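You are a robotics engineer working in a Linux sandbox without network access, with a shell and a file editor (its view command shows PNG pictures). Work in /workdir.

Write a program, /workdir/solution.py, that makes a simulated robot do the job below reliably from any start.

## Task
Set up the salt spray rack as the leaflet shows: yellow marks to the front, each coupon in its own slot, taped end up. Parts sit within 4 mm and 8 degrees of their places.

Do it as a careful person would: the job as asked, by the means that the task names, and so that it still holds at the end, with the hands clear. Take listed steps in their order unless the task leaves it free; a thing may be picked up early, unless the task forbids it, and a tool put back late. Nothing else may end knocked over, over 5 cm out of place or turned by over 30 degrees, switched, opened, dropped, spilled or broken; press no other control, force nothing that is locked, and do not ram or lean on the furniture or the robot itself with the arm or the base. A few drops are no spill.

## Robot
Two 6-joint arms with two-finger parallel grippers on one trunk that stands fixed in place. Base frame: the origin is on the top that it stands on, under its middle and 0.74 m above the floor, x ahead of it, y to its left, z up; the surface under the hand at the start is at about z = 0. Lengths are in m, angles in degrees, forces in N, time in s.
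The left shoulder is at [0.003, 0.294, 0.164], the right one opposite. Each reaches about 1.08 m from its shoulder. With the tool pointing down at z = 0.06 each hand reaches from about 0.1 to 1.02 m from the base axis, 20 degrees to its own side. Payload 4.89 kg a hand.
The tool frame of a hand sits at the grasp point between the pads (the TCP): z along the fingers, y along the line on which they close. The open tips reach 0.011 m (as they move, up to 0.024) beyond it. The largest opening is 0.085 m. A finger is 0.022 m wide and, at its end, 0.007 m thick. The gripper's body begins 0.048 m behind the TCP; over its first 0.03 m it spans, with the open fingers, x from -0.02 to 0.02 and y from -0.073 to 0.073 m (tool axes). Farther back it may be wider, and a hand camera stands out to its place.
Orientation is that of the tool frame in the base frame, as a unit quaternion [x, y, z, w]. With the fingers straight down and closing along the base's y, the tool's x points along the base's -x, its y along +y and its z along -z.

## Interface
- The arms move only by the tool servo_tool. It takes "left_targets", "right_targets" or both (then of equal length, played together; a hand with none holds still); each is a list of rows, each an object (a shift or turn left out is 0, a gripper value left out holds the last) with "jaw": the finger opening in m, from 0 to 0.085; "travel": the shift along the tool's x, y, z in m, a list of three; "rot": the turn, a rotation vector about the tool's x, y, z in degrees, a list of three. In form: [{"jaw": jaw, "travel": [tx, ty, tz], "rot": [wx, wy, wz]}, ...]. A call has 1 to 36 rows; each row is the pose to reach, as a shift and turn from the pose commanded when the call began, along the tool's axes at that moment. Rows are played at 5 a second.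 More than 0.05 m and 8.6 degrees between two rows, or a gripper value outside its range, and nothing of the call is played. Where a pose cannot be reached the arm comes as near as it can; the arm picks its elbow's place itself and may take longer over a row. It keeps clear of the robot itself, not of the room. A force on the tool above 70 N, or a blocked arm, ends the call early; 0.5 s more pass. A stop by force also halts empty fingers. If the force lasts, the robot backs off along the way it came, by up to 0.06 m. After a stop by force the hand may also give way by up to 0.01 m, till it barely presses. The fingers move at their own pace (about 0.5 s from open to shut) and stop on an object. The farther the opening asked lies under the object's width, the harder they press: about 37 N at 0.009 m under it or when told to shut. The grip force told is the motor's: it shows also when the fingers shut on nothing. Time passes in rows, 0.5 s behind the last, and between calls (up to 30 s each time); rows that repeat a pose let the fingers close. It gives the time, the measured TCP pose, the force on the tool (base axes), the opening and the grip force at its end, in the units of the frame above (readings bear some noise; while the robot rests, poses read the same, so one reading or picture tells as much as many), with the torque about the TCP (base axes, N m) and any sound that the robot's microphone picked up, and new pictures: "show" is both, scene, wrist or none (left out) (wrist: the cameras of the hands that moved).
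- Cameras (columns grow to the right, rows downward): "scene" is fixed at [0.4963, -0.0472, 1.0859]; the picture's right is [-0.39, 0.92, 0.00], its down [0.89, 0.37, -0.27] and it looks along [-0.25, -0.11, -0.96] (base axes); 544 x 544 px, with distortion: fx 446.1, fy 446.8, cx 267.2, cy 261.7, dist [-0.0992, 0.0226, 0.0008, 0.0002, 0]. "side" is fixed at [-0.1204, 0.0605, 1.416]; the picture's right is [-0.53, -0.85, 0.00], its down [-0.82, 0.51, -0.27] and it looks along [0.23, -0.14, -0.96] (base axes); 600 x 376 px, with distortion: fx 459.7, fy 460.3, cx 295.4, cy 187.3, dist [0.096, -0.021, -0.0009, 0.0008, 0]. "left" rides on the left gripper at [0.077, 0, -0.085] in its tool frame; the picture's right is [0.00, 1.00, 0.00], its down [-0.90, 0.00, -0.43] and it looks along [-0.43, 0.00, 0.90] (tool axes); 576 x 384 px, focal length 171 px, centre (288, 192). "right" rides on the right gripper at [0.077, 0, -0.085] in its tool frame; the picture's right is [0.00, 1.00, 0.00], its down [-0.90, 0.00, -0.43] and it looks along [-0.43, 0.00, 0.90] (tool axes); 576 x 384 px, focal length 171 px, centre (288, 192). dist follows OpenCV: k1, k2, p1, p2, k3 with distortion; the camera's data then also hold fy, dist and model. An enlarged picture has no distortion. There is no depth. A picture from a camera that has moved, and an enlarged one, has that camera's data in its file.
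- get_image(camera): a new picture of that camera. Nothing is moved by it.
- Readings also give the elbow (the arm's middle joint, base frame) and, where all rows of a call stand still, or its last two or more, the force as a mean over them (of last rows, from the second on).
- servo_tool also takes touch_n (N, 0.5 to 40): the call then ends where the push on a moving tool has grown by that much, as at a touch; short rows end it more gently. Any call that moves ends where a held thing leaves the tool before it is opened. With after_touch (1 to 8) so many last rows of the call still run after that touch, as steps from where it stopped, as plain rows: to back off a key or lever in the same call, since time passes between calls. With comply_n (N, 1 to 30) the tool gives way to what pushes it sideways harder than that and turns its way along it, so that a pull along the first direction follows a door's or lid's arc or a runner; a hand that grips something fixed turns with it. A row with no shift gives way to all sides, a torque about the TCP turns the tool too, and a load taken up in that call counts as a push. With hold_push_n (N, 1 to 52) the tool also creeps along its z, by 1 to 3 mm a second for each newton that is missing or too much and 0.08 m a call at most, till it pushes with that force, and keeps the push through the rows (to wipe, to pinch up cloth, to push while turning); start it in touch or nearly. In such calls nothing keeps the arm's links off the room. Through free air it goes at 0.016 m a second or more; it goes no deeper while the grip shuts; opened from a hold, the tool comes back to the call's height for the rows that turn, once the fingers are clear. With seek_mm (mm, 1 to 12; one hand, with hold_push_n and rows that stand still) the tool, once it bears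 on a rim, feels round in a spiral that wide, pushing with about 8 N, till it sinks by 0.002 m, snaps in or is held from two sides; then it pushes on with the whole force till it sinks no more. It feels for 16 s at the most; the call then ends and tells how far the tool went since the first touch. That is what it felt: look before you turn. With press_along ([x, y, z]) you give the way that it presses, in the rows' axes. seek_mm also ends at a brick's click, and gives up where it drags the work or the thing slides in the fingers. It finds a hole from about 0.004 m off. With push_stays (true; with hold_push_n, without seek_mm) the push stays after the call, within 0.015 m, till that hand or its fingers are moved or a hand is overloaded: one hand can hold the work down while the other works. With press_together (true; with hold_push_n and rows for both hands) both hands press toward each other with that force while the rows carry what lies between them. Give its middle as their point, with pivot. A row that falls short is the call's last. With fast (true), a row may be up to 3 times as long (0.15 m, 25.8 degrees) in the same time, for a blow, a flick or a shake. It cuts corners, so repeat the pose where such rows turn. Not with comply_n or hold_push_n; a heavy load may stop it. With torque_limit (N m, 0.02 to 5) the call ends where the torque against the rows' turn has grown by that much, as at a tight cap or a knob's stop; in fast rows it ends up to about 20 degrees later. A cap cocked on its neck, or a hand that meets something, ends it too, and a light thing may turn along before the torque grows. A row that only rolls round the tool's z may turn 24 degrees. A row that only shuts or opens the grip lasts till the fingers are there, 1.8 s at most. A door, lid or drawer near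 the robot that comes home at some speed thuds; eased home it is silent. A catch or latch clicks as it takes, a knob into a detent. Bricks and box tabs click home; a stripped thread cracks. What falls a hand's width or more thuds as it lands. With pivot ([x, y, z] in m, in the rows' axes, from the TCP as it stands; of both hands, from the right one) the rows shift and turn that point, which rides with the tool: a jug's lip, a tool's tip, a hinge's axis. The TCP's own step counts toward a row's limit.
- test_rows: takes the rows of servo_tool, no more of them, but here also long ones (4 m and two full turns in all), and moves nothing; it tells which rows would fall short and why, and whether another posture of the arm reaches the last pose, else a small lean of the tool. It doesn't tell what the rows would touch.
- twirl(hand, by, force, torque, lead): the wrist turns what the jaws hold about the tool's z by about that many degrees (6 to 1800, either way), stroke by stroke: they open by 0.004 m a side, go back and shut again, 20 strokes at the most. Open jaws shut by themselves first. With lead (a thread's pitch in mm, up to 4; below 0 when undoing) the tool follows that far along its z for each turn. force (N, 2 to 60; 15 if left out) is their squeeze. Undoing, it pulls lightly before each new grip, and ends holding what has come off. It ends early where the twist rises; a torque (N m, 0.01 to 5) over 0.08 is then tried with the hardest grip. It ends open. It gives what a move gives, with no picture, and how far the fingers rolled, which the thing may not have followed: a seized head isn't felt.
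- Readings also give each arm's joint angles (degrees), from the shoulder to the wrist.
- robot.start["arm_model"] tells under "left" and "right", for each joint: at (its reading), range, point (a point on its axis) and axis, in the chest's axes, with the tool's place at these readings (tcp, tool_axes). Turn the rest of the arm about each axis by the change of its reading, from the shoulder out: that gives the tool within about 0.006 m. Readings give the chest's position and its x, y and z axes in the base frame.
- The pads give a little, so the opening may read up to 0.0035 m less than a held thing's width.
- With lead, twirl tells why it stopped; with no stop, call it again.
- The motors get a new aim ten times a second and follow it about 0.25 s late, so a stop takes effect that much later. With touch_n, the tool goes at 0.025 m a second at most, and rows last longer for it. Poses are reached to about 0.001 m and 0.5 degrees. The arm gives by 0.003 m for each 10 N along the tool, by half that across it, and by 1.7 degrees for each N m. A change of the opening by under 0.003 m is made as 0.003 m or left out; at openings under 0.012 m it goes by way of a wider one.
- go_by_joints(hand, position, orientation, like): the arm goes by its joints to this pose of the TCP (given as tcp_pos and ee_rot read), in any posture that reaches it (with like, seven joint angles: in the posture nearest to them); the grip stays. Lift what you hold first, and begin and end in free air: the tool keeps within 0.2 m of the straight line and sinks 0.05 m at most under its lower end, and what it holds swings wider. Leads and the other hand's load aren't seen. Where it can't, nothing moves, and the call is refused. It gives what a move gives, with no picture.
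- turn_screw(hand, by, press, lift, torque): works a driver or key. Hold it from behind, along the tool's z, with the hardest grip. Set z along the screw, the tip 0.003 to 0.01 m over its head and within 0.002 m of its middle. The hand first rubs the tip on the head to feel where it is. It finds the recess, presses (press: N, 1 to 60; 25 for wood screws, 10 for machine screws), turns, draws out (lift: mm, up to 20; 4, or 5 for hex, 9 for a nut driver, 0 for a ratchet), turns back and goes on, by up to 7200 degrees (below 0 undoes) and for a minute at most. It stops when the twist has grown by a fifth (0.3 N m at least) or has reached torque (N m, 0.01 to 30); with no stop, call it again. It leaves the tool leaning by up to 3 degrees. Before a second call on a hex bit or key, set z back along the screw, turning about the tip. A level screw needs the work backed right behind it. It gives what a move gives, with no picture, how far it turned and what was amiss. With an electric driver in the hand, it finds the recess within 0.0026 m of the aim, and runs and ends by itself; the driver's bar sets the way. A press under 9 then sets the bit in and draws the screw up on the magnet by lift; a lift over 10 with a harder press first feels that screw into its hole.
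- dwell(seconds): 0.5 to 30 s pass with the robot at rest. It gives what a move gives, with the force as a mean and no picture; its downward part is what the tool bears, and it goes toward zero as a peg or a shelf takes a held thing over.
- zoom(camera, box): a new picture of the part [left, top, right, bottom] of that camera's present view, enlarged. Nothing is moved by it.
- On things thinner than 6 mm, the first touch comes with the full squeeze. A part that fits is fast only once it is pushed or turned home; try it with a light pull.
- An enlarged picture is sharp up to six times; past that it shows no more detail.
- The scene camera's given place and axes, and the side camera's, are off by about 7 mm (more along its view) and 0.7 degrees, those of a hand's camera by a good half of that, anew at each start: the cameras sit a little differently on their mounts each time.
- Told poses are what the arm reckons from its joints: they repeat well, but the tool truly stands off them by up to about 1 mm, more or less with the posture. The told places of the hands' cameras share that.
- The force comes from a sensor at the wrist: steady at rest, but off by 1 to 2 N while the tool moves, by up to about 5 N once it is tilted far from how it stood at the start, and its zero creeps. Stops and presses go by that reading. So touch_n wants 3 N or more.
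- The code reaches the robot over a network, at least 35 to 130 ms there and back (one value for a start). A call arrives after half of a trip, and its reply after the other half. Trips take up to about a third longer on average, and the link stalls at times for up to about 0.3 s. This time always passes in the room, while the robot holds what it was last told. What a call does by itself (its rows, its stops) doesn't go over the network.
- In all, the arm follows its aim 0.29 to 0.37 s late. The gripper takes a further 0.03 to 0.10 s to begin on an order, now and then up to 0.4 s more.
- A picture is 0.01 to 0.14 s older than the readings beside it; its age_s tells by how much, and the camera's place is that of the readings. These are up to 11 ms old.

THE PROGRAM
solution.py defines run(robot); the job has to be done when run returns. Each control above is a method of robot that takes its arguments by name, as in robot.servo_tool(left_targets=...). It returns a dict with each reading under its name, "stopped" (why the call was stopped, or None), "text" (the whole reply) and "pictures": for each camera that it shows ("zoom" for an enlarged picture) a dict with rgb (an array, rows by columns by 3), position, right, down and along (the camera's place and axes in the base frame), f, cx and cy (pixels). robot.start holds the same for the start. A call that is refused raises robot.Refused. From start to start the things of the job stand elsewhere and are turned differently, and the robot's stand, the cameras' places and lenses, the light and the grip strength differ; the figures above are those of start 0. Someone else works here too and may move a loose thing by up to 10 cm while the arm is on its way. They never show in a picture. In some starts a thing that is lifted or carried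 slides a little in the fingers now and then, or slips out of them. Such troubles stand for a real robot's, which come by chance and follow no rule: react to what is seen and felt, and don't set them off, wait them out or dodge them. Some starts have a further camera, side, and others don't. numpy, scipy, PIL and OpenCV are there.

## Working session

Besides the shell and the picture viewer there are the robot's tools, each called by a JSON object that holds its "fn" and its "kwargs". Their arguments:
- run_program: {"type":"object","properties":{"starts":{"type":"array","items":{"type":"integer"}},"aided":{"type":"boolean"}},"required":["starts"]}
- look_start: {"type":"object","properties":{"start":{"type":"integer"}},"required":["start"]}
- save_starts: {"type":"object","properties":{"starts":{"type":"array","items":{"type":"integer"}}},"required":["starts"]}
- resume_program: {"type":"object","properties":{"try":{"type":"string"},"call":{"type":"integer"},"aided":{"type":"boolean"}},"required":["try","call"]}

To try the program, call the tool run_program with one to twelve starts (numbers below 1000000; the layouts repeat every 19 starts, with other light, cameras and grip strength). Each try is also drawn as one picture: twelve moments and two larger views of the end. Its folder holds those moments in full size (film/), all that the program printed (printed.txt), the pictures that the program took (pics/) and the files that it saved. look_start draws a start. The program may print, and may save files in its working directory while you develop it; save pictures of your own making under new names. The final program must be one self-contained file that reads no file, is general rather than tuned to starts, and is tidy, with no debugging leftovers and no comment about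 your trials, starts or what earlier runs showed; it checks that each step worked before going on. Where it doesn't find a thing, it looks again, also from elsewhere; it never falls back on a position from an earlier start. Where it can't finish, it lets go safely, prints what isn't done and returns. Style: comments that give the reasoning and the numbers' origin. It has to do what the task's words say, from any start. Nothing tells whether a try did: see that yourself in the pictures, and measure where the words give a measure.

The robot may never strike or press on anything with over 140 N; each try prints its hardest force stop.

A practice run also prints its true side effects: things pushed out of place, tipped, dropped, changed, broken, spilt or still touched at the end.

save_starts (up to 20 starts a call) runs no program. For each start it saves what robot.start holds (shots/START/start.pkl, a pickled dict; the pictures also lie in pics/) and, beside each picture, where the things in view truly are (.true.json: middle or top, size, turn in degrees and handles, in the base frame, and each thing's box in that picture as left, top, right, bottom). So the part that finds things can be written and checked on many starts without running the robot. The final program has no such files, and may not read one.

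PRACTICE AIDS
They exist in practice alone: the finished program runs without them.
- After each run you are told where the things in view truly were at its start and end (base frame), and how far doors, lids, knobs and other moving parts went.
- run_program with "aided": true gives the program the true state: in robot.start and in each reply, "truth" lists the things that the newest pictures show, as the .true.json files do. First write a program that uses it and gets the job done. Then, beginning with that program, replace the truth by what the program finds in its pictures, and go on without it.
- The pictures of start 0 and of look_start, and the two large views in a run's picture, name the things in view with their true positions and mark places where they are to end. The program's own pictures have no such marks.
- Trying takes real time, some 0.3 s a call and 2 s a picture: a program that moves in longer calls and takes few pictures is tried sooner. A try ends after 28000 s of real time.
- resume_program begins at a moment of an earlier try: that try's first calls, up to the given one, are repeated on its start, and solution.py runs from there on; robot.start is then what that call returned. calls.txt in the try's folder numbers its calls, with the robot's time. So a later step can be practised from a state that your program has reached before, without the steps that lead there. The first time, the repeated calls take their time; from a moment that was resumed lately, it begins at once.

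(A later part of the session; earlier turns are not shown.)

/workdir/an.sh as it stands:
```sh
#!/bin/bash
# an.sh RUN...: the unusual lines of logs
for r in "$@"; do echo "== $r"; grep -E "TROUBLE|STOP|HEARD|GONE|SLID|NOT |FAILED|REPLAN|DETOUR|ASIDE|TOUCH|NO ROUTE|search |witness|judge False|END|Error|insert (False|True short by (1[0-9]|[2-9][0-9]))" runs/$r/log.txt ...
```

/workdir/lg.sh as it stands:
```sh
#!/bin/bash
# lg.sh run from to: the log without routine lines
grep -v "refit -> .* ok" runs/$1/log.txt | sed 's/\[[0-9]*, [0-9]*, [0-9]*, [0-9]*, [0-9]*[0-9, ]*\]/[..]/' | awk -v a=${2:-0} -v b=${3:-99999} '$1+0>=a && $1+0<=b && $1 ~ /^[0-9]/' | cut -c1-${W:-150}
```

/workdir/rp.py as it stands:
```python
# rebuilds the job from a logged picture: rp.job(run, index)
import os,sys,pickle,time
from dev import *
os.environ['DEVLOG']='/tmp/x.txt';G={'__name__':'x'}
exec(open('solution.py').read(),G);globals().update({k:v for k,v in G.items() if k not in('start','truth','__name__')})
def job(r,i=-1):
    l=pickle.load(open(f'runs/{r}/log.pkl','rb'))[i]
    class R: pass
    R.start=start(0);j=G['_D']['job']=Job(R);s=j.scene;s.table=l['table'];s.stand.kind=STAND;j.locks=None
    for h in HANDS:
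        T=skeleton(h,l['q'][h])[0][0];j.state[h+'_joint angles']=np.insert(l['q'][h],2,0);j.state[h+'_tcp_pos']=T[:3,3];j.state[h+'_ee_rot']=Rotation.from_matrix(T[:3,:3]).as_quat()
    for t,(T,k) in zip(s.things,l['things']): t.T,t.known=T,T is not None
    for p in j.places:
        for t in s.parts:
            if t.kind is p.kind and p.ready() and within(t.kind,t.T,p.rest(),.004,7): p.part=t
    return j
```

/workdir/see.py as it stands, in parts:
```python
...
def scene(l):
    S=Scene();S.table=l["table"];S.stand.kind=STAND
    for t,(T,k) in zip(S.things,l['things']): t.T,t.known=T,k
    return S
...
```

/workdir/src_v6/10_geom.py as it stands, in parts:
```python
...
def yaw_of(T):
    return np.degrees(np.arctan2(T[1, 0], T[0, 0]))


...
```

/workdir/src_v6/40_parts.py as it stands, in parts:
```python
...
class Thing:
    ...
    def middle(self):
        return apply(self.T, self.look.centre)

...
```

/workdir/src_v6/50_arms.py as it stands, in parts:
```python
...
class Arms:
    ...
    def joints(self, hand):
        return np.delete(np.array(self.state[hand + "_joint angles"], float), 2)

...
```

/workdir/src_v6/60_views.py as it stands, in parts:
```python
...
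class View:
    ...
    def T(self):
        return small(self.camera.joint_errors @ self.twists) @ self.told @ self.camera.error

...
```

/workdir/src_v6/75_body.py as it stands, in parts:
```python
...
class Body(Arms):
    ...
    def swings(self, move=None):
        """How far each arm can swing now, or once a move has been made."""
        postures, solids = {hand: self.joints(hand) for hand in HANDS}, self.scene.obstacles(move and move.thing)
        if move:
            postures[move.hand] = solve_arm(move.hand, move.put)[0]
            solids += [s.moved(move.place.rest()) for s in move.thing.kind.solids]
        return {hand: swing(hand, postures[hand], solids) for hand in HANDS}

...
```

```bash
cd /workdir; W=170 ./lg.sh 026_start3817 380 560 | head -60; echo; W=170 ./lg.sh 026_start3808 400 900 | grep -v "held\|anchor" | head -90
```

```text
 399.3   held 0.59 [51]  [-0.3  0.5  0.4] [-0.   0.5  0. ]  [-0.8  0.1 -0.8] true tilt 0 yaw -114
 399.3  put purple  call 174
 406.9   held 0.73 [52]  [0.3 0.1 0. ] [-0.   0.2  0.1]  [-0.8  0.5 -0.8] true tilt 20 yaw -175
 411.6   held 0.72 [54]  [-0.3 -0.1 -0.1] [ 0.2  0.1 -0.2]  [-0.1  0.6 -1.2] true tilt 19 yaw -175
 419.8   insert True short by 5.9 call 187
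 422.9   judge True [ 0.7 -0.1 -0.2] 0.6
 422.9  put -> filled 
 422.9  detour -> black None 
 422.9  detour -> black 10.5 [5s]
 422.9  pick black left cost 10.5 g5 w50 lean 30/30 DETOUR call 190
 450.2   held 0.50 [59]  [-0.4  0.3  0.4] [ 0.   1.2 -0.1]  [-1.6  0.4 -0.8] true tilt 0 yaw -114
 450.2  put black ASIDE call 206
 453.2   held 0.36 [60]  [ 0.  0. -0.] [ 0. -0.  0.]  [-0.9  0.9 -0.2] true tilt 0 yaw -114
 459.2   held 0.22 [62]  [-0. -0.  0.] [ 0. -0.  0.]  [-1.   0.2 -0.2] true tilt 0 yaw -114
 467.9   insert True short by 6.7 call 217
 471.6   inspect black
 479.3    find -> black True 0.52 [64, 65, 66] [361, 505, 41] tilt 5 yaw 66 ERR [-1.2 -0.1 -0.7] true tilt 5 yaw -114 
 479.3   inspect -> True [361, 505, 41] tilt 5 yaw -114 ERR [-1.2 -0.1 -0.7] true tilt 5 yaw -114 
 479.3  detour -> nickel None 
 479.3  detour -> nickel None [4s]
 479.3  pick red right cost 3.3 g4 w50 lean 40/20  call 226
 512.6   held 0.38 [70]  [ 0. -0. -0.] [-0. -0.  0.]  [-0.   0.2  0.7] true tilt 0 yaw -114
 536.6  INJECT drop red [248, 337, 91] tilt 11 yaw -147 ERR [0.2 0.1 5.5] true tilt 10 yaw -146
 538.0  TROUBLE injected
 538.0  recover call 248
 542.4  search red call 250
 554.9   find -> red True 0.68 [71, 72, 73] [203, 334, 12] tilt 90 yaw 95 ERR [ 0.2 -0.2  0.7] true tilt 90 yaw 95 
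 554.9   inspect red

 433.1  put purple  call 221
 433.1   TROUBLE there is no way to carry the purple
 433.1  recover call 221
 433.1   put purple ASIDE call 222
 433.1    drive -> NO ROUTE left [-35.1 -39.7  89.4  49.4  89.7  24.3] [-35.6 -40.   90.   50.   90.   24.3] 
 433.1    drive -> NO ROUTE right [  70.1   63.8   26.    89.4   89.5 -106.5] [   0.   -20.    70.    50.    90.  -106.5] [5s]
 433.1    drive -> NO ROUTE left [-35.1 -39.7  89.4  49.4  89.7  24.3] [-35.6 -20.   70.   50.   90.   24.3] 
 433.1    drive -> NO ROUTE right [  70.1   63.8   26.    89.4   89.5 -106.5] [ -0.7 -20.5  70.6  50.1  89.8  -4.7] [5s]
 433.1    drive -> NO ROUTE right [  70.1   63.8   26.    89.4   89.5 -106.5] [   0.   -20.    70.    50.    90.  -106.5] [5s]
 433.1    drive -> NO ROUTE left [-35.1 -39.7  89.4  49.4  89.7  24.3] [-35.6 -20.   70.   50.   90.   24.3] 
 433.1    drive -> NO ROUTE left [-35.1 -39.7  89.4  49.4  89.7  24.3] [-35.  -19.7  69.4  50.2  90.   24.4] 
 433.1    drive -> NO ROUTE right [  70.1   63.8   26.    89.4   89.5 -106.5] [   0.   -20.    70.    50.    90.  -106.5] [5s]
 433.1    drive -> NO ROUTE left [-35.1 -39.7  89.4  49.4  89.7  24.3] [-35.6 -20.   70.   50.   90.   24.3] 
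 433.1    drive -> NO ROUTE left [-35.1 -39.7  89.4  49.4  89.7  24.3] [-135.     0.9   23.2   23.9   89.6   23.9] 
 433.1    drive -> NO ROUTE right [  70.1   63.8   26.    89.4   89.5 -106.5] [   0.   -20.    70.    50.    90.  -106.5] [5s]
 433.1    drive -> NO ROUTE left [-35.1 -39.7  89.4  49.4  89.7  24.3] [-35.6 -20.   70.   50.   90.   24.3] 
 433.1    drive -> NO ROUTE right [  70.1   63.8   26.    89.4   89.5 -106.5] [69.1 41.  63.6 86.  91.7 -4.2] 
 433.1    drive -> NO ROUTE left [-35.1 -39.7  89.4  49.4  89.7  24.3] [-35.6 -40.   90.   50.   90.   24.3] 
 433.1    TROUBLE there is no way to carry the purple
 460.1   TOUCH True short by 55.0 call 223
 461.4   drive -> NO ROUTE left [-35.1 -39.7  89.4  49.4  89.7  24.3] [-35.6 -40.   90.   50.   90.   24.3] 
 465.9  search purple call 226
 465.9   drive -> NO ROUTE left [-35.1 -39.7  89.4  49.4  89.7  24.3] [-150.     0.    25.    25.    90.    24.3] 
 465.9   drive -> NO ROUTE left [-35.1 -39.7  89.4  49.4  89.7  24.3] [-35.6 -20.   70.   50.   90.   24.3] 
 496.2   find -> purple True 0.61 [61, 62, 63] [226, 447, 41] tilt 0 yaw -93 ERR [-2.1  0.6 -1.3] true tilt 0 yaw -93 
 496.2   inspect purple
 516.6    find -> purple True 0.65 [64, 65, 66] [225, 446, 38] tilt 2 yaw 87 ERR [-2.8 -0.4 -4.3] true tilt 0 yaw -93 
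 516.6   inspect -> True [225, 446, 38] tilt 2 yaw -93 ERR [-2.8 -0.4 -4.3] true tilt 0 yaw -93 
 516.6  search -> True [225, 446, 38] tilt 2 yaw -93 ERR [-2.8 -0.4 -4.3] true tilt 0 yaw -93 [4s]
 516.6  pick purple right cost 1.7 g7 w50 lean 8/10  call 246
 549.3  put purple  call 266
 549.3   TROUBLE there is no way to carry the purple
 549.3  recover call 266
 549.3   put purple ASIDE call 267
 549.3    drive -> NO ROUTE left [-36.3 -39.4  89.2  49.7  89.8  53.9] [-35.8 -40.   90.   50.   90.   53.9] 
 549.3    drive -> NO ROUTE right [  68.3   64.6   24.7   87.    82.6 -108.4] [   0.   -20.    70.    50.    90.  -108.4] [4s]
 549.3    drive -> NO ROUTE left [-36.3 -39.4  89.2  49.7  89.8  53.9] [-35.8 -20.   70.   50.   90.   53.9] 
 549.3    drive -> NO ROUTE right [  68.3   64.6   24.7   87.    82.6 -108.4] [44.8 14.4 41.  55.8 89.8 66.8] [4s]
 549.3    drive -> NO ROUTE right [  68.3   64.6   24.7   87.    82.6 -108.4] [   0.   -20.    70.    50.    90.  -108.4] [4s]
 549.3    drive -> NO ROUTE left [-36.3 -39.4  89.2  49.7  89.8  53.9] [-35.8 -20.   70.   50.   90.   53.9] 
 549.3    drive -> NO ROUTE left [-36.3 -39.4  89.2  49.7  89.8  53.9] [-38.4 -10.1 126.8  85.4 102.   54.6] 
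 549.3    drive -> NO ROUTE right [  68.3   64.6   24.7   87.    82.6 -108.4] [   0.   -20.    70.    50.    90.  -108.4] [5s]
 549.3    drive -> NO ROUTE left [-36.3 -39.4  89.2  49.7  89.8  53.9] [-35.8 -20.   70.   50.   90.   53.9] 
 549.3    drive -> NO ROUTE left [-36.3 -39.4  89.2  49.7  89.8  53.9] [-81.4 -25.2 136.4  78.6  80.9 -60.5] 
 549.3    drive -> NO ROUTE right [  68.3   64.6   24.7   87.    82.6 -108.4] [   0.   -20.    70.    50.    90.  -108.4] [4s]
 549.3    drive -> NO ROUTE left [-36.3 -39.4  89.2  49.7  89.8  53.9] [-35.8 -20.   70.   50.   90.   53.9] 
 549.3    drive -> NO ROUTE left [-36.3 -39.4  89.2  49.7  89.8  53.9] [-40.6 -17.4 128.1  76.9  97.5 168.2] 
 549.3    drive -> NO ROUTE left [-36.3 -39.4  89.2  49.7  89.8  53.9] [-35.8 -40.   90.   50.   90.   53.9] 
 549.3    TROUBLE there is no way to carry the purple
 574.0   TOUCH True short by 52.4 call 268
 575.3   drive -> NO ROUTE left [-36.3 -39.4  89.2  49.7  89.8  53.9] [-35.8 -40.   90.   50.   90.   53.9] 
 575.3   drive -> NO ROUTE left [-36.3 -39.4  89.2  49.7  89.8  53.9] [-150.     0.    25.    25.    90.    53.9] 
 580.0  search purple call 271
 580.0   drive -> NO ROUTE left [-36.3 -39.4  89.2  49.7  89.8  53.9] [-35.8 -20.   70.   50.   90.   53.9] [2s]
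 580.0   drive -> NO ROUTE left [-36.3 -39.4  89.2  49.7  89.8  53.9] [-150.     0.    25.    25.    90.    53.9] 
 613.3   drive -> NO ROUTE left [-44.5 -19.9  69.5  49.4  89.9  54.2] [-135.     0.    25.    25.    90.    54.2] [2s]
 613.3   drive -> NO ROUTE left [-44.5 -19.9  69.5  49.4  89.9  54.2] [-150.     0.    25.    25.    90.    54.2] [2s]
 632.2   find -> purple True 0.62 [72, 73, 74] [226, 447, 41] tilt 0 yaw -93 ERR [-2.4  0.5 -0.8] true tilt 0 yaw -93 
 632.2   inspect purple
 660.2    find -> purple True 0.81 [75, 76, 77] [226, 446, 41] tilt 0 yaw -93 ERR [-2.1  0.4 -0.8] true tilt 0 yaw -93 
 660.2   inspect -> True [226, 446, 41] tilt 0 yaw -93 ERR [-2.1  0.4 -0.8] true tilt 0 yaw -93 [2s]
 660.2  search -> True [226, 446, 41] tilt 0 yaw -93 ERR [-2.1  0.4 -0.8] true tilt 0 yaw -93 [12s]
 660.2  pick purple right cost 3.9 g25 w50 lean 0/20  call 302
 663.8   drive -> NO ROUTE left [-98.6 -17.3 138.8  78.9  84.9   5.2] [-35.1 -40.   90.   50.   90.    5.2] [3s]
 702.3  put purple  call 325
 702.3   TROUBLE there is no way to carry the purple
 702.3  recover call 325
 702.3   put purple ASIDE call 326
 702.3    drive -> NO ROUTE left [-35.5 -39.9  89.5  49.7  89.7   3.2] [-36.  -40.   90.   50.   90.    3.2] 
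 702.3    drive -> NO ROUTE right [  70.3   63.5   24.7   88.2   89.9 -106.3] [   0.   -20.    70.    50.    90.  -106.3] [5s]
 702.3    drive -> NO ROUTE left [-35.5 -39.9  89.5  49.7  89.7   3.2] [-36.  -20.   70.   50.   90.    3.2] 
 702.3    drive -> NO ROUTE right [  70.3   63.5   24.7   88.2   89.9 -106.3] [  0.  -19.7  69.7  49.8  90.1  41. ] [5s]
 702.3    drive -> NO ROUTE right [  70.3   63.5   24.7   88.2   89.9 -106.3] [   0.   -20.    70.    50.    90.  -106.3] [5s]
 702.3    drive -> NO ROUTE left [-35.5 -39.9  89.5  49.7  89.7   3.2] [-36.  -20.   70.   50.   90.    3.2] 
 702.3    drive -> NO ROUTE left [-35.5 -39.9  89.5  49.7  89.7   3.2] [-37.  -20.   69.   49.2  89.3   3.7] 
 702.3    drive -> NO ROUTE right [  70.3   63.5   24.7   88.2   89.9 -106.3] [   0.   -20.    70.    50.    90.  -106.3] [5s]
 702.3    drive -> NO ROUTE left [-35.5 -39.9  89.5  49.7  89.7   3.2] [-36.  -20.   70.   50.   90.    3.2] 
 702.3    drive -> NO ROUTE left [-35.5 -39.9  89.5  49.7  89.7   3.2] [-98.6 -17.3 138.8  78.9  84.9   5.2] 
 702.3    drive -> NO ROUTE right [  70.3   63.5   24.7   88.2   89.9 -106.3] [   0.   -20.    70.    50.    90.  -106.3] [5s]
 702.3    drive -> NO ROUTE left [-35.5 -39.9  89.5  49.7  89.7   3.2] [-36.  -20.   70.   50.   90.    3.2] 
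 702.3    drive -> NO ROUTE right [  70.3   63.5   24.7   88.2   89.9 -106.3] [60.1 14.8 40.3 55.3 90.1 41.1] [4s]
 702.3    drive -> NO ROUTE left [-35.5 -39.9  89.5  49.7  89.7   3.2] [-36.  -40.   90.   50.   90.    3.2] 
 702.3    TROUBLE there is no way to carry the purple
 734.1   TOUCH True short by 68.6 call 327
 735.4   drive -> NO ROUTE left [-35.5 -39.9  89.5  49.7  89.7   3.3] [-36.  -40.   90.   50.   90.    3.3] 
 739.7  search purple call 330
 739.7   drive -> NO ROUTE left [-35.5 -39.9  89.5  49.7  89.7   3.3] [-150.     0.    25.    25.    90.     3.3] 
 739.7   drive -> NO ROUTE left [-35.5 -39.9  89.5  49.7  89.7   3.3] [-36.  -20.   70.   50.   90.    3.3] 
 766.7   find -> purple True 0.65 [83, 84, 85] [222, 446, 40] tilt 5 yaw -94 ERR [-1.8  0.4 -0.6] true tilt 5 yaw -93 
 766.7   inspect purple
```

```bash
cd /workdir && W=150 ./an.sh 026_start3811 | tail -60 | head -40; cat see.py
```

```text
 890.1 refit -> black FAILED 0.15 [128, 129, 130] [527, -115, 77] tilt 47 yaw -106 ERR [ 240.1 -154.9 36.2] true tilt 84 yaw 33 
 890.1 search -> False [281, 53, 38] tilt 18 yaw -124 ERR [-5.5 13.3 -2.7] true tilt 84 yaw 33 [18s]
 928.7 TROUBLE injected
 932.9 search black call 479
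1027.6 search -> False [281, 53, 38] tilt 18 yaw -124 ERR [-5.5 13.3 -2.7] true tilt 84 yaw 33 [8s]
1027.6 search nickel call 525
1068.8 GONE ['nickel'] [157, 158, 159]
1081.3 GONE ['nickel'] [160, 161, 162]
1081.3 refit -> nickel FAILED 0.20 [160, 161, 162] [373, 316, 28] tilt 57 yaw -49 ERR [15.3 27.7 12.9] true tilt 87 yaw 5 
1101.9 GONE ['nickel'] [163, 164, 165]
1101.9 search -> True [358, 289, 15] tilt 87 yaw -175 ERR [-0.4 0.5 0.2] true tilt 87 yaw 5 [10s]
1101.9 pick nickel right cost 20.7 g276 w75 lean 4/15 DETOUR call 554
1129.6 put nickel ASIDE call 569
1155.7 insert True short by 11.3 call 582
1225.5 TROUBLE there is no black that can be taken
1229.8 search black call 626
1337.7 search -> False [281, 53, 38] tilt 18 yaw -124 ERR [-5.5 13.3 -2.7] true tilt 83 yaw 33 [11s]
1337.7 TROUBLE there is no black that can be taken
1347.3 search black call 687
1437.9 search -> False [281, 53, 38] tilt 18 yaw -124 ERR [-5.5 13.3 -2.7] true tilt 83 yaw 33 [8s]
1437.9 TROUBLE there is no black that can be taken
1447.0 search black call 733
1554.0 GONE ['black'] [241, 242, 243]
1571.7 GONE ['black'] [244, 245, 246]
1571.7 search -> False [281, 53, 38] tilt 18 yaw -124 ERR [-5.5 13.3 -2.7] true tilt 83 yaw 33 [18s]
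1571.7 TROUBLE there is no black that can be taken
1580.7 search black call 791
1693.3 search -> False [281, 53, 38] tilt 18 yaw -124 ERR [-5.5 13.3 -2.7] true tilt 83 yaw 33 [8s]
1693.3 TROUBLE there is no black that can be taken
1702.0 search black call 846
1807.8 search -> False [281, 53, 38] tilt 18 yaw -124 ERR [-5.5 13.3 -2.7] true tilt 83 yaw 33 [8s]
1807.8 TROUBLE there is no black that can be taken
1816.0 search black call 900
1933.0 search -> False [281, 53, 38] tilt 18 yaw -124 ERR [-5.5 13.3 -2.7] true tilt 83 yaw 33 [9s]
1933.0 TROUBLE there is no black that can be taken
1941.4 search black call 959
2030.5 search -> True [740, -82, 38] tilt 0 yaw 90 ERR [ 453. -121.8 -3.4] true tilt 83 yaw 33 [9s]
2030.5 TROUBLE there is no black that can be taken
2041.2 search black call 1008
2128.6 search -> True [742, -83, 34] tilt 7 yaw 89 ERR [ 455.2 -123.3 -7.1] true tilt 83 yaw 33 [7s]
# see.py run id id ...: draws logged views with the things as the program had them at the next view
from vd import *
def load(r): return pickle.load(open(f'/workdir/runs/{r}/log.pkl','rb'))
def view(l):
    p=dict(l['pic'],rgb=rgb(l));c=Camera(p);c.error,c.gain=l['cam'];c.joint_errors=l.get('je',np.zeros(5));return mkview(l,{l['hand']:c})
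def scene(l):
    S=Scene();S.table=l["table"];S.stand.kind=STAND
    for t,(T,k) in zip(S.things,l['things']): t.T,t.known=T,k
    return S
if __name__=='__main__':
    L=load(sys.argv[1]);ims=[]
    for a in sys.argv[2:]:
        i=int(a.rstrip('r'));v=view(L[i]);S=scene(L[i])
        im=draw(v,[] if a.endswith('r') else [(t.look,t.T) for t in S.things if t.T is not None],S.hiding(None));cv2.putText(im,a,(5,20),0,.7,(255,255,255),2);ims.append(im)
    mont(ims,'v/a.png',min(3,len(ims)))
```

```bash
cd /workdir && W=190 ./lg.sh 026_start3808 0 434 | grep -v "held\|anchor\|find ->" | head -70; export OMP_NUM_THREADS=1; cat > t1.py <<'E'
from rp import *
j=job('026_start3808',60);print(j.swings(),j.joints('left'),j.joints('right'))
for t in j.scene.things: print(t.name,(t.middle()*1e3).round(),round(yaw_of(t.T)),(t.T[2,:3]*100).round())
E
python3 t1.py
```

```text
   0.0  survey 
 103.7   drive -> NO ROUTE left [-103.   -20.7   70.9   50.4   89.4    6.9] [-101.8  -38.1  116.    61.3   65.  -137.7] 
 107.6   drive -> NO ROUTE left [-103.6  -20.    70.    49.5   89.8    6.9] [-101.8  -38.1  116.    61.3   65.  -137.7] 
 107.6   drive -> NO ROUTE left [-103.6  -20.    70.    49.5   89.8    6.9] [-101.8  -39.7  100.7   35.1   60.2 -127.7] 
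 110.3   drive -> NO ROUTE left [-104.   -20.3   70.3   50.1   89.9    7.4] [-101.8  -39.7  100.7   35.1   60.2 -127.7] 
 110.3   drive -> NO ROUTE left [-104.   -20.3   70.3   50.1   89.9    7.4] [-101.8  -25.7  104.9   45.5   62.6  132.3] 
 112.9   drive -> NO ROUTE left [-105.   -20.7   70.7   50.2   89.4    7. ] [-101.8  -25.7  104.9   45.5   62.6  132.3] 
 112.9   drive -> NO ROUTE left [-105.   -20.7   70.7   50.2   89.4    7. ] [-101.8  -41.6  120.1   73.7   58.2 -126.2] 
 115.6   drive -> NO ROUTE left [-105.7  -20.1   70.2   49.7   89.8    6.8] [-101.8  -41.6  120.1   73.7   58.2 -126.2] 
 115.6   drive -> NO ROUTE left [-105.7  -20.1   70.2   49.7   89.8    6.8] [-101.8  -30.3   92.6   26.6   59.  -114.2] 
 118.2   drive -> NO ROUTE left [-106.2  -20.3   70.3   49.9   89.9    7.3] [-101.8  -30.3   92.6   26.6   59.  -114.2] 
 118.2   drive -> NO ROUTE left [-106.2  -20.3   70.3   49.9   89.9    7.3] [-101.8  -34.1  108.5   52.7   71.6  141.8] 
 120.8   drive -> NO ROUTE left [-107.4  -20.5   70.4   49.9   89.4    6.6] [-101.8  -34.1  108.5   52.7   71.6  141.8] 
 123.2   drive -> NO ROUTE left [-109.5  -47.   112.    51.    56.3   24.7] [-101.8  -38.6  121.6   53.8   75.7  147.8] 
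 127.1   drive -> NO ROUTE left [-110.4  -20.5   70.6   50.    89.8   24.5] [-101.8  -38.6  121.6   53.8   75.7  147.8] 
 127.1   drive -> NO ROUTE left [-110.4  -20.5   70.6   50.    89.8   24.5] [-101.8  -44.9  115.2   60.6   78.   -11.6] 
 129.7   drive -> NO ROUTE left [-111.1  -20.4   70.5   50.    89.8   24.3] [-101.8  -44.9  115.2   60.6   78.   -11.6] 
 129.7   drive -> NO ROUTE left [-111.1  -20.4   70.5   50.    89.8   24.3] [-101.8  -31.3   95.3   24.4   71.7   52.8] 
 132.4   drive -> NO ROUTE left [-111.7  -20.2   70.1   49.8   89.8   24.5] [-101.8  -31.3   95.3   24.4   71.7   52.8] 
 132.4   drive -> NO ROUTE left [-111.7  -20.2   70.1   49.8   89.8   24.5] [-101.8  -39.8  114.6   40.6   84.2   -1. ] 
 135.0   drive -> NO ROUTE left [-112.4  -20.7   70.7   50.5   89.8   24.3] [-101.8  -39.8  114.6   40.6   84.2   -1. ] 
 135.0   drive -> NO ROUTE left [-112.4  -20.7   70.7   50.5   89.8   24.3] [-101.8  -31.4  123.4   61.1   71.3   18. ] 
 137.7   drive -> NO ROUTE left [-113.5  -20.4   70.3   49.6   89.4   24.1] [-101.8  -31.4  123.4   61.1   71.3   18. ] 
 187.3  survey -> table [-0.085, 0.75, -0.53, 0.81] left [-0.2  0.2  0.9  0.   0.  -0.5] [-13 -17  62  63  34] right [ 0.8  3.2  1.5 -0.  -0.2 -0.3] [13  5 -6 -4  0]
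 187.3  pick comb right cost 1.8 g3 w58 lean 0/0  call 73
 222.9  INJECT drop comb [340, 65, 65] tilt 0 yaw -23 ERR [-0.7  0.7 -0.5] true tilt 1 yaw -23
 224.1  TROUBLE injected
 224.1  recover call 93
 228.4  search comb call 95
 237.7   inspect comb
 251.9   inspect -> True [356, 49, 13] tilt 0 yaw -39 ERR [-1.3  0.7  0.1] true tilt 0 yaw -39 [2s]
 251.9  search -> True [356, 49, 13] tilt 0 yaw -39 ERR [-1.3  0.7  0.1] true tilt 0 yaw -39 [4s]
 251.9  pick comb right cost 1.6 g10 w58 lean 0/0  call 107
 275.6  put comb  call 122
 300.9   insert True short by 6.7 call 134
 304.2   judge True [ 0.4 -0.  -0.3] 0.3
 304.2  put -> filled 
 304.2  pick comb right cost 3.0 g17 w58 lean 0/0  call 137
 327.7  put comb  call 152
 344.8   insert True short by 6.5 call 165
 348.2   judge True [-0.5 -0.  -0.4] 0.4
 348.2  put -> filled 
 348.2  pick red right cost 0.4 g8 w50 lean 0/20  call 168
 369.4  put red  call 184
 391.7   insert True short by 5.5 call 197
 394.6   judge True [ 0.1 -0.1 -0.4] 0.2
 394.6  put -> filled 
 394.6  pick purple right cost 0.8 g8 w50 lean 0/20  call 200
 396.5   drive -> NO ROUTE left [-135.     0.9   23.2   23.9   89.7   23.9] [-35.5 -40.   90.   50.   90.   23.9] 
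 433.1  put purple  call 221
 433.1   TROUBLE there is no way to carry the purple
 433.1  recover call 221
 433.1   put purple ASIDE call 222
 433.1    drive -> NO ROUTE left [-35.1 -39.7  89.4  49.4  89.7  24.3] [-35.6 -40.   90.   50.   90.   24.3] 
 433.1    drive -> NO ROUTE right [  70.1   63.8   26.    89.4   89.5 -106.5] [   0.   -20.    70.    50.    90.  -106.5] [5s]
 433.1    drive -> NO ROUTE left [-35.1 -39.7  89.4  49.4  89.7  24.3] [-35.6 -20.   70.   50.   90.   24.3] 
 433.1    drive -> NO ROUTE right [  70.1   63.8   26.    89.4   89.5 -106.5] [ -0.7 -20.5  70.6  50.1  89.8  -4.7] [5s]
 433.1    drive -> NO ROUTE right [  70.1   63.8   26.    89.4   89.5 -106.5] [   0.   -20.    70.    50.    90.  -106.5] [5s]
 433.1    drive -> NO ROUTE left [-35.1 -39.7  89.4  49.4  89.7  24.3] [-35.6 -20.   70.   50.   90.   24.3] 
 433.1    drive -> NO ROUTE left [-35.1 -39.7  89.4  49.4  89.7  24.3] [-35.  -19.7  69.4  50.2  90.   24.4] 
 433.1    drive -> NO ROUTE right [  70.1   63.8   26.    89.4   89.5 -106.5] [   0.   -20.    70.    50.    90.  -106.5] [5s]
 433.1    drive -> NO ROUTE left [-35.1 -39.7  89.4  49.4  89.7  24.3] [-35.6 -20.   70.   50.   90.   24.3] 
 433.1    drive -> NO ROUTE left [-35.1 -39.7  89.4  49.4  89.7  24.3] [-135.     0.9   23.2   23.9   89.6   23.9] 
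 433.1    drive -> NO ROUTE right [  70.1   63.8   26.    89.4   89.5 -106.5] [   0.   -20.    70.    50.    90.  -106.5] [5s]
 433.1    drive -> NO ROUTE left [-35.1 -39.7  89.4  49.4  89.7  24.3] [-35.6 -20.   70.   50.   90.   24.3] 
 433.1    drive -> NO ROUTE right [  70.1   63.8   26.    89.4   89.5 -106.5] [69.1 41.  63.6 86.  91.7 -4.2] 
 433.1    drive -> NO ROUTE left [-35.1 -39.7  89.4  49.4  89.7  24.3] [-35.6 -40.   90.   50.   90.   24.3] 
 433.1    TROUBLE there is no way to carry the purple
{'left': (np.float64(-63.099999999999994), np.float64(-35.1)), 'right': (np.float64(-268.9), np.float64(409.1))} [-35.1 -39.7  89.4  49.4  89.7  24.3] [  70.1   63.8   26.    89.4   89.5 -106.5]
leaflet [590. 150. 130.] -87 [  0.   0. 100.]
base [207. 187.  17.] -16 [  0.   0. 100.]
stand [259. 445.  10.] 87 [  0.   0. 100.]
rest [ 409. -159.   17.] -90 [  0.   0. 100.]
comb [164. 198.  31.] -16 [  0.   0. 100.]
comb [249. 175.  31.] -16 [  0.   0. 100.]
funnel [398. -57.  36.] 3 [  0.   0. 100.]
funnel [  56. -192.   36.] -1 [  0.   0. 100.]
collector [316. -43.  37.] 2 [  0.   0. 100.]
collector [466. 148.  37.] -2 [  0.   0. 100.]
red [175. 238.  58.] -16 [  0. -39.  92.]
purple [226. 446.  81.] -93 [ -0.  -1. 100.]
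black [230. 528.  42.] 87 [ -1.  -1. 100.]
nickel [298. 524.  42.] 86 [ -1.  -0. 100.]
brass [293. 443.  42.] 86 [  0.   0. 100.]
green [221. 365.  41.] 87 [  0.  -2. 100.]
```

View /workdir/runs/026_start3808/film.png

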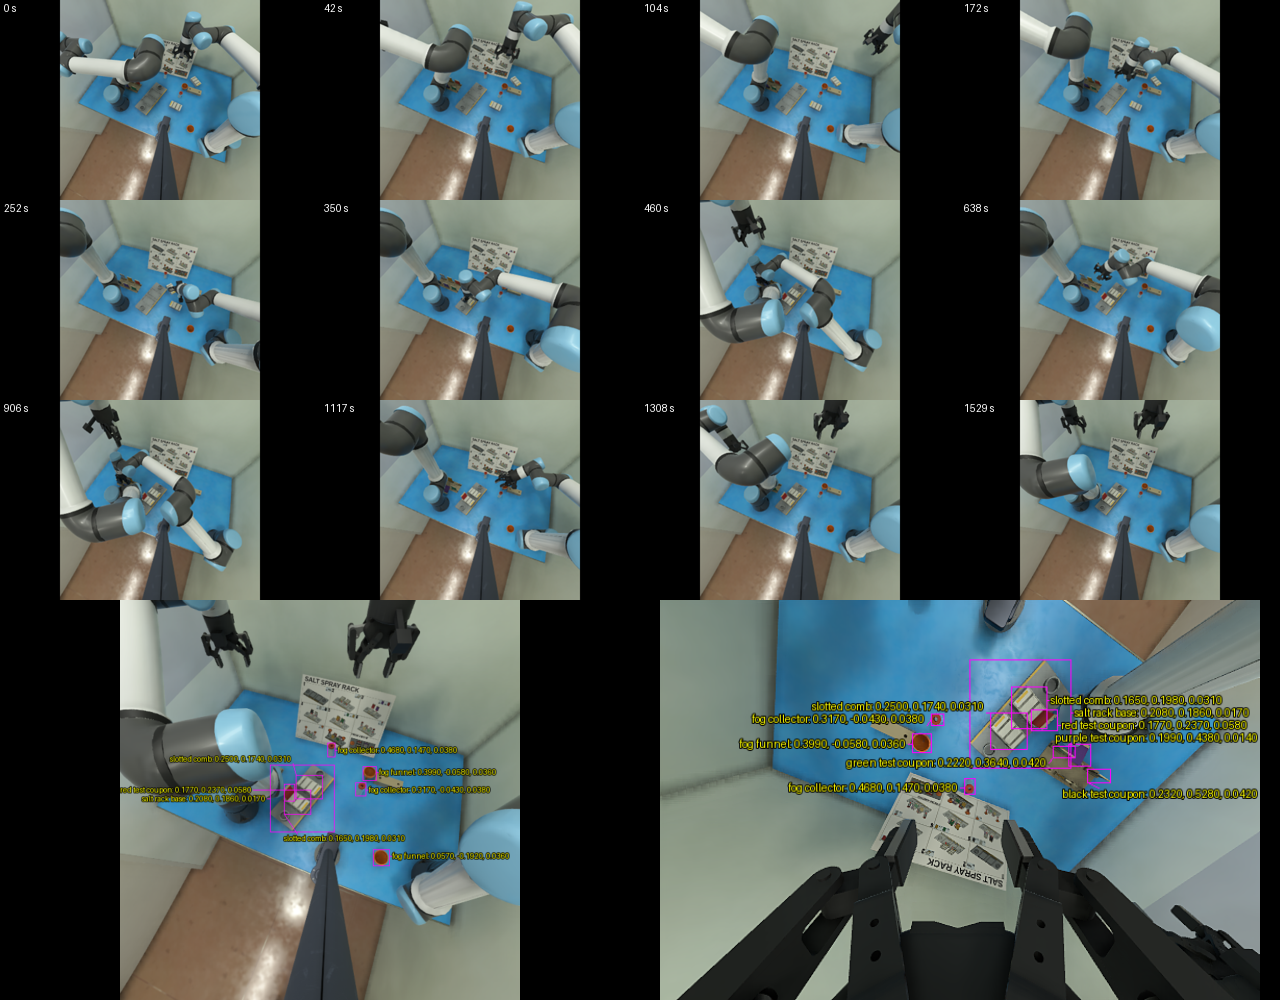

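```bash
cd /workdir && cat src/20_kin.py; grep -n "SHOULDER\|BULGE\|LINK_OF\|FEET\|MAST" src/30_solids.py; sed -n '/^# .*robot/,$p' src/30_solids.py | head -90
```

```text
# ------------------------------------------------------------------ the arms
# Link lengths are those of robot.start["arm_model"] with its joints turned to
# zero. The left arm is the mirror image of the right one. q holds the six
# moving joints (the third of the seven readings is always 0).
HANDS = ("left", "right")
MIRROR = {"left": np.array([1.0, -1.0, 1.0]), "right": np.ones(3)}
ARM_FOOT = np.array([0.06, -0.42, 0.164])
UPPER, FORE, ASIDE, WRIST, TOOL = 0.425, 0.392, 0.134, 0.100, 0.242
# The joints' ranges less a few degrees; the fifth also keeps off its two
# singular postures (0 and 180) and the elbow off the stretched one.
Q_LOW = np.array([-160.0, -90.0, 14.0, -60.0, 15.0, -171.0])
Q_HIGH = np.array([160.0, 105.0, 161.0, 265.0, 165.0, 171.0])
UP = np.array([0.0, 0.0, 1.0])


def other(hand):
    return "left" if hand == "right" else "right"


def skeleton(hand, Q):
    """For rows of joint angles: the tool poses and the links' axes as capsules."""
    q1, q2, q3, q4, q5, q6 = np.radians(np.atleast_2d(Q)).T[:, :, None]
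    u = np.cos(q1) * [1, 0, 0] + np.sin(q1) * [0, 1, 0]
    a = np.cross(UP, u)
    elbow = ARM_FOOT + UPPER * (np.sin(q2) * u + np.cos(q2) * UP)
    wrist = elbow + FORE * (np.sin(q2 + q3) * u + np.cos(q2 + q3) * UP)
    pitch = q2 + q3 - q4
    link = np.cos(pitch) * u - np.sin(pitch) * UP
    z = np.cos(q5) * a + np.sin(q5) * np.cross(a, link)
    x = -np.cos(q6) * link - np.sin(q6) * np.cross(z, link)
    hub = wrist + ASIDE * a + WRIST * link
    ends = np.stack([
        ARM_FOOT - 0.10 * UP + 0 * a, ARM_FOOT + 0.02 * UP + 0 * a,  # foot
        ARM_FOOT + 0 * a, ARM_FOOT + 0.155 * a,                      # shoulder
        ARM_FOOT + 0.138 * a, elbow + 0.138 * a,                     # upper arm
        elbow + 0.155 * a, elbow + 0.02 * a,                         # elbow
        elbow + 0.007 * a, wrist + 0.007 * a,                        # forearm
        wrist - 0.02 * a, wrist + ASIDE * a,                         # wrist 1
        wrist + ASIDE * a - 0.03 * link, hub,                        # wrist 2
        hub - 0.03 * z, hub + 0.10 * z], 1)                          # wrist 3
    m = MIRROR[hand]
    T = np.zeros((len(u), 4, 4))
    T[:, :3, 0], T[:, :3, 2], T[:, :3, 3], T[:, 3, 3] = x * m, z * m, (hub + TOOL * z) * m, 1
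    T[:, :3, 1] = np.cross(T[:, :3, 2], T[:, :3, 0])
    return T, (ends * m).reshape(len(u), -1, 2, 3)


LINK_RADII = np.array([0.070, 0.064, 0.054, 0.062, 0.043, 0.044, 0.044, 0.042])
# The tool stands off its told pose by up to a millimetre: that is about this much at a joint (degrees).
JOINT_SLACK = 0.1


def twists(hand, q):
    """The tool's shift and turn about the base's origin for the slack of each joint but the last."""
    T = skeleton(hand, q + JOINT_SLACK * np.eye(6, k=-1))[0]
    D = T[1:] @ inv(T[0])
    return np.hstack([D[:, :3, 3], Rotation.from_matrix(D[:, :3, :3]).as_rotvec()])


def solve_arm(hand, T):
    """Joint angles (elbow up, as at the start) for tool poses; NaN where there are none."""
    T = np.reshape(T, (-1, 4, 4))
    m = MIRROR[hand]
    x, z = T[:, :3, 0] * m, T[:, :3, 2] * m
    hub = T[:, :3, 3] * m - TOOL * z - ARM_FOOT
    with np.errstate(invalid="ignore", divide="ignore"):
        q1 = np.arctan2(hub[:, 1], hub[:, 0]) - np.arcsin(ASIDE / np.hypot(hub[:, 0], hub[:, 1]))
        u = np.stack([np.cos(q1), np.sin(q1), 0 * q1], 1)
        a = np.cross(UP, u)
        q5 = np.arccos(np.clip(np.sum(z * a, 1), -1, 1))
        link = unit(np.cross(z, a))
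        pitch = np.arctan2(-link[:, 2], np.sum(link * u, 1))
        wrist = hub - WRIST * link
        r, h = np.sum(wrist * u, 1), wrist[:, 2]
        q3 = np.arccos((r * r + h * h - UPPER ** 2 - FORE ** 2) / (2 * UPPER * FORE))
        q2 = np.arctan2(r, h) - np.arctan2(FORE * np.sin(q3), UPPER + FORE * np.cos(q3))
        q6 = np.arctan2(-np.sum(x * np.cross(z, link), 1), -np.sum(x * link, 1))
    Q = np.degrees(np.stack([np.arctan2(u[:, 1], u[:, 0]), q2, q3, q2 + q3 - pitch, q5, q6], 1))
    Q[~np.all((Q >= Q_LOW) & (Q <= Q_HIGH), 1)] = np.nan
    return Q
73:MAST = [drum(0.048, 0, 0.08), box(-0.118, 0.078, -0.028, 0.028, 0.07, 0.112),
75:FEET = {hand: [drum(*size, *(ARM_FOOT * MIRROR[hand])[:2]) for size in ((0.078, 0, 0.05), (0.07, 0.05, 0.23))]
77:FIXED = MAST + FEET["left"] + FEET["right"]
111:LINK_OF, ALONG = np.array([i for i, _ in _STRUNG]), np.array([t for _, t in _STRUNG])
112:SHOULDER = LINK_OF + ALONG <= 2
114:BULGES = {(2, 0): 0.033, (2, 1): 0.036, (4, 0): 0.032, (4, 1): 0.016}
115:BULGE = np.array([BULGES.get(sphere, 0) for sphere in _STRUNG])
119:    a, b = links[:, LINK_OF, 0], links[:, LINK_OF, 1]
120:    return a + ALONG[:, None] * (b - a), LINK_RADII[LINK_OF]
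# ------------------------------------------------------------------ the robot's body
# The camera mast between the arms (foot, plate, pole, head), measured in pictures.
MAST = [drum(0.048, 0, 0.08), box(-0.118, 0.078, -0.028, 0.028, 0.07, 0.112),
        rod((-0.005, 0, 0.10), (-0.155, 0, 0.75), 0.024), box(-0.19, -0.05, -0.10, 0.10, 0.75, 0.97)]
FEET = {hand: [drum(*size, *(ARM_FOOT * MIRROR[hand])[:2]) for size in ((0.078, 0, 0.05), (0.07, 0.05, 0.23))]
        for hand in HANDS}
FIXED = MAST + FEET["left"] + FEET["right"]
OPEN = 0.085


def tip_reach(jaw):
    """How far the tips stand beyond the TCP: they swing on links 57.5 mm long."""
    return np.sqrt(0.0575 ** 2 - (0.037 - (OPEN - jaw) / 2) ** 2) - 0.033


def hand_spheres(jaw):
    """The gripper as spheres (x, y, z, r in the tool frame); the first PADS are the fingers."""
    w, t = jaw / 2, tip_reach(jaw)
    knuckle = np.array([w + 0.024, t - 0.052])
    corner = np.array([np.interp(jaw, [0, 0.032, OPEN], v)
                       for v in ([0.052, 0.058, 0.062], [-0.062, -0.070, -0.084])])
    side = [(x, w + 0.0036, t - 0.0036, 0.0036) for x in (-0.0078, 0, 0.0078)]
    side += [(x, w + 0.0068, t - z, 0.0068) for x in (-0.005, 0.005)
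             for z in (0.012, 0.019, 0.026, 0.033)]
    pads = [(x, s * y, z, r) for s in (-1, 1) for x, y, z, r in side]
    side = [(x, w + y, t - z, 0.008) for x in (-0.0065, 0.0065)
            for y, z in ((0.008, 0.043), (0.016, 0.051), (0.024, 0.051))]
    side += [(0, *(knuckle + k * (corner - knuckle)), 0.015) for k in (0.3, 0.65, 1)]
    side += [(x, 0.013 + k * (w - 0.006), -0.078 + k * (t + 0.032), 0.008)
             for x in (-0.012, 0.012) for k in (0.5, 0.75)]
    side += [(0, 0.015, -0.068, 0.022), (0, 0.028, -0.088, 0.022),   # palm
             (-0.041, 0.008, -0.094, 0.019), (-0.041, 0.008, -0.110, 0.019)]  # box at its back
    rest = [(x, s * y, z, r) for s in (-1, 1) for x, y, z, r in side]
    rest += [(0, 0, -0.128, 0.044), (0.052, 0, -0.114, 0.012), (0.081, 0, -0.098, 0.024)]  # camera
    return np.array(pads + rest)


PADS = 22
# The links that move, as spheres strung along their capsules.
_STRUNG = [(i, t) for i, n in enumerate((0, 5, 12, 5, 14, 6, 5, 5)) for t in np.linspace(0, 1, n)]
LINK_OF, ALONG = np.array([i for i, _ in _STRUNG]), np.array([t for _, t in _STRUNG])
SHOULDER = LINK_OF + ALONG <= 2
# The joints' housings at the ends of upper arm and forearm stand out this much more (measured by touch).
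BULGES = {(2, 0): 0.033, (2, 1): 0.036, (4, 0): 0.032, (4, 1): 0.016}
BULGE = np.array([BULGES.get(sphere, 0) for sphere in _STRUNG])


def link_spheres(links):
    a, b = links[:, LINK_OF, 0], links[:, LINK_OF, 1]
    return a + ALONG[:, None] * (b - a), LINK_RADII[LINK_OF]


def carried(T, spheres):
    return spheres[:, :3] @ T[:, :3, :3].transpose(0, 2, 1) + T[:, None, :3, 3], spheres[:, 3]


def to_links(links, which, P, r):
    """The least gap between spheres and some links of the same arm, posture by posture."""
    least = np.full(len(P), FAR)
    for i in which:
        a, d = links[:, i, :1], links[:, i, 1:] - links[:, i, :1]
        t = np.clip(np.sum((P - a) * d, -1) / np.sum(d * d, -1), 0, 1)
        least = np.minimum(least, (norm(P - a - t[..., None] * d) - r).min(1) - LINK_RADII[i])
    return least


def arm_solids(hand, q, spheres, skin=0.0):
    """An arm with its gripper, as an obstacle for the other arm or for a camera."""
    T, links = skeleton(hand, q)
    solids = [rod(a, b, r + skin) for (a, b), r in zip(links[0], LINK_RADII)]
    return solids + [Solid(T[0] @ shift(*s[:3]), (0, 0, 0), s[3] + skin, True) for s in spheres]
```

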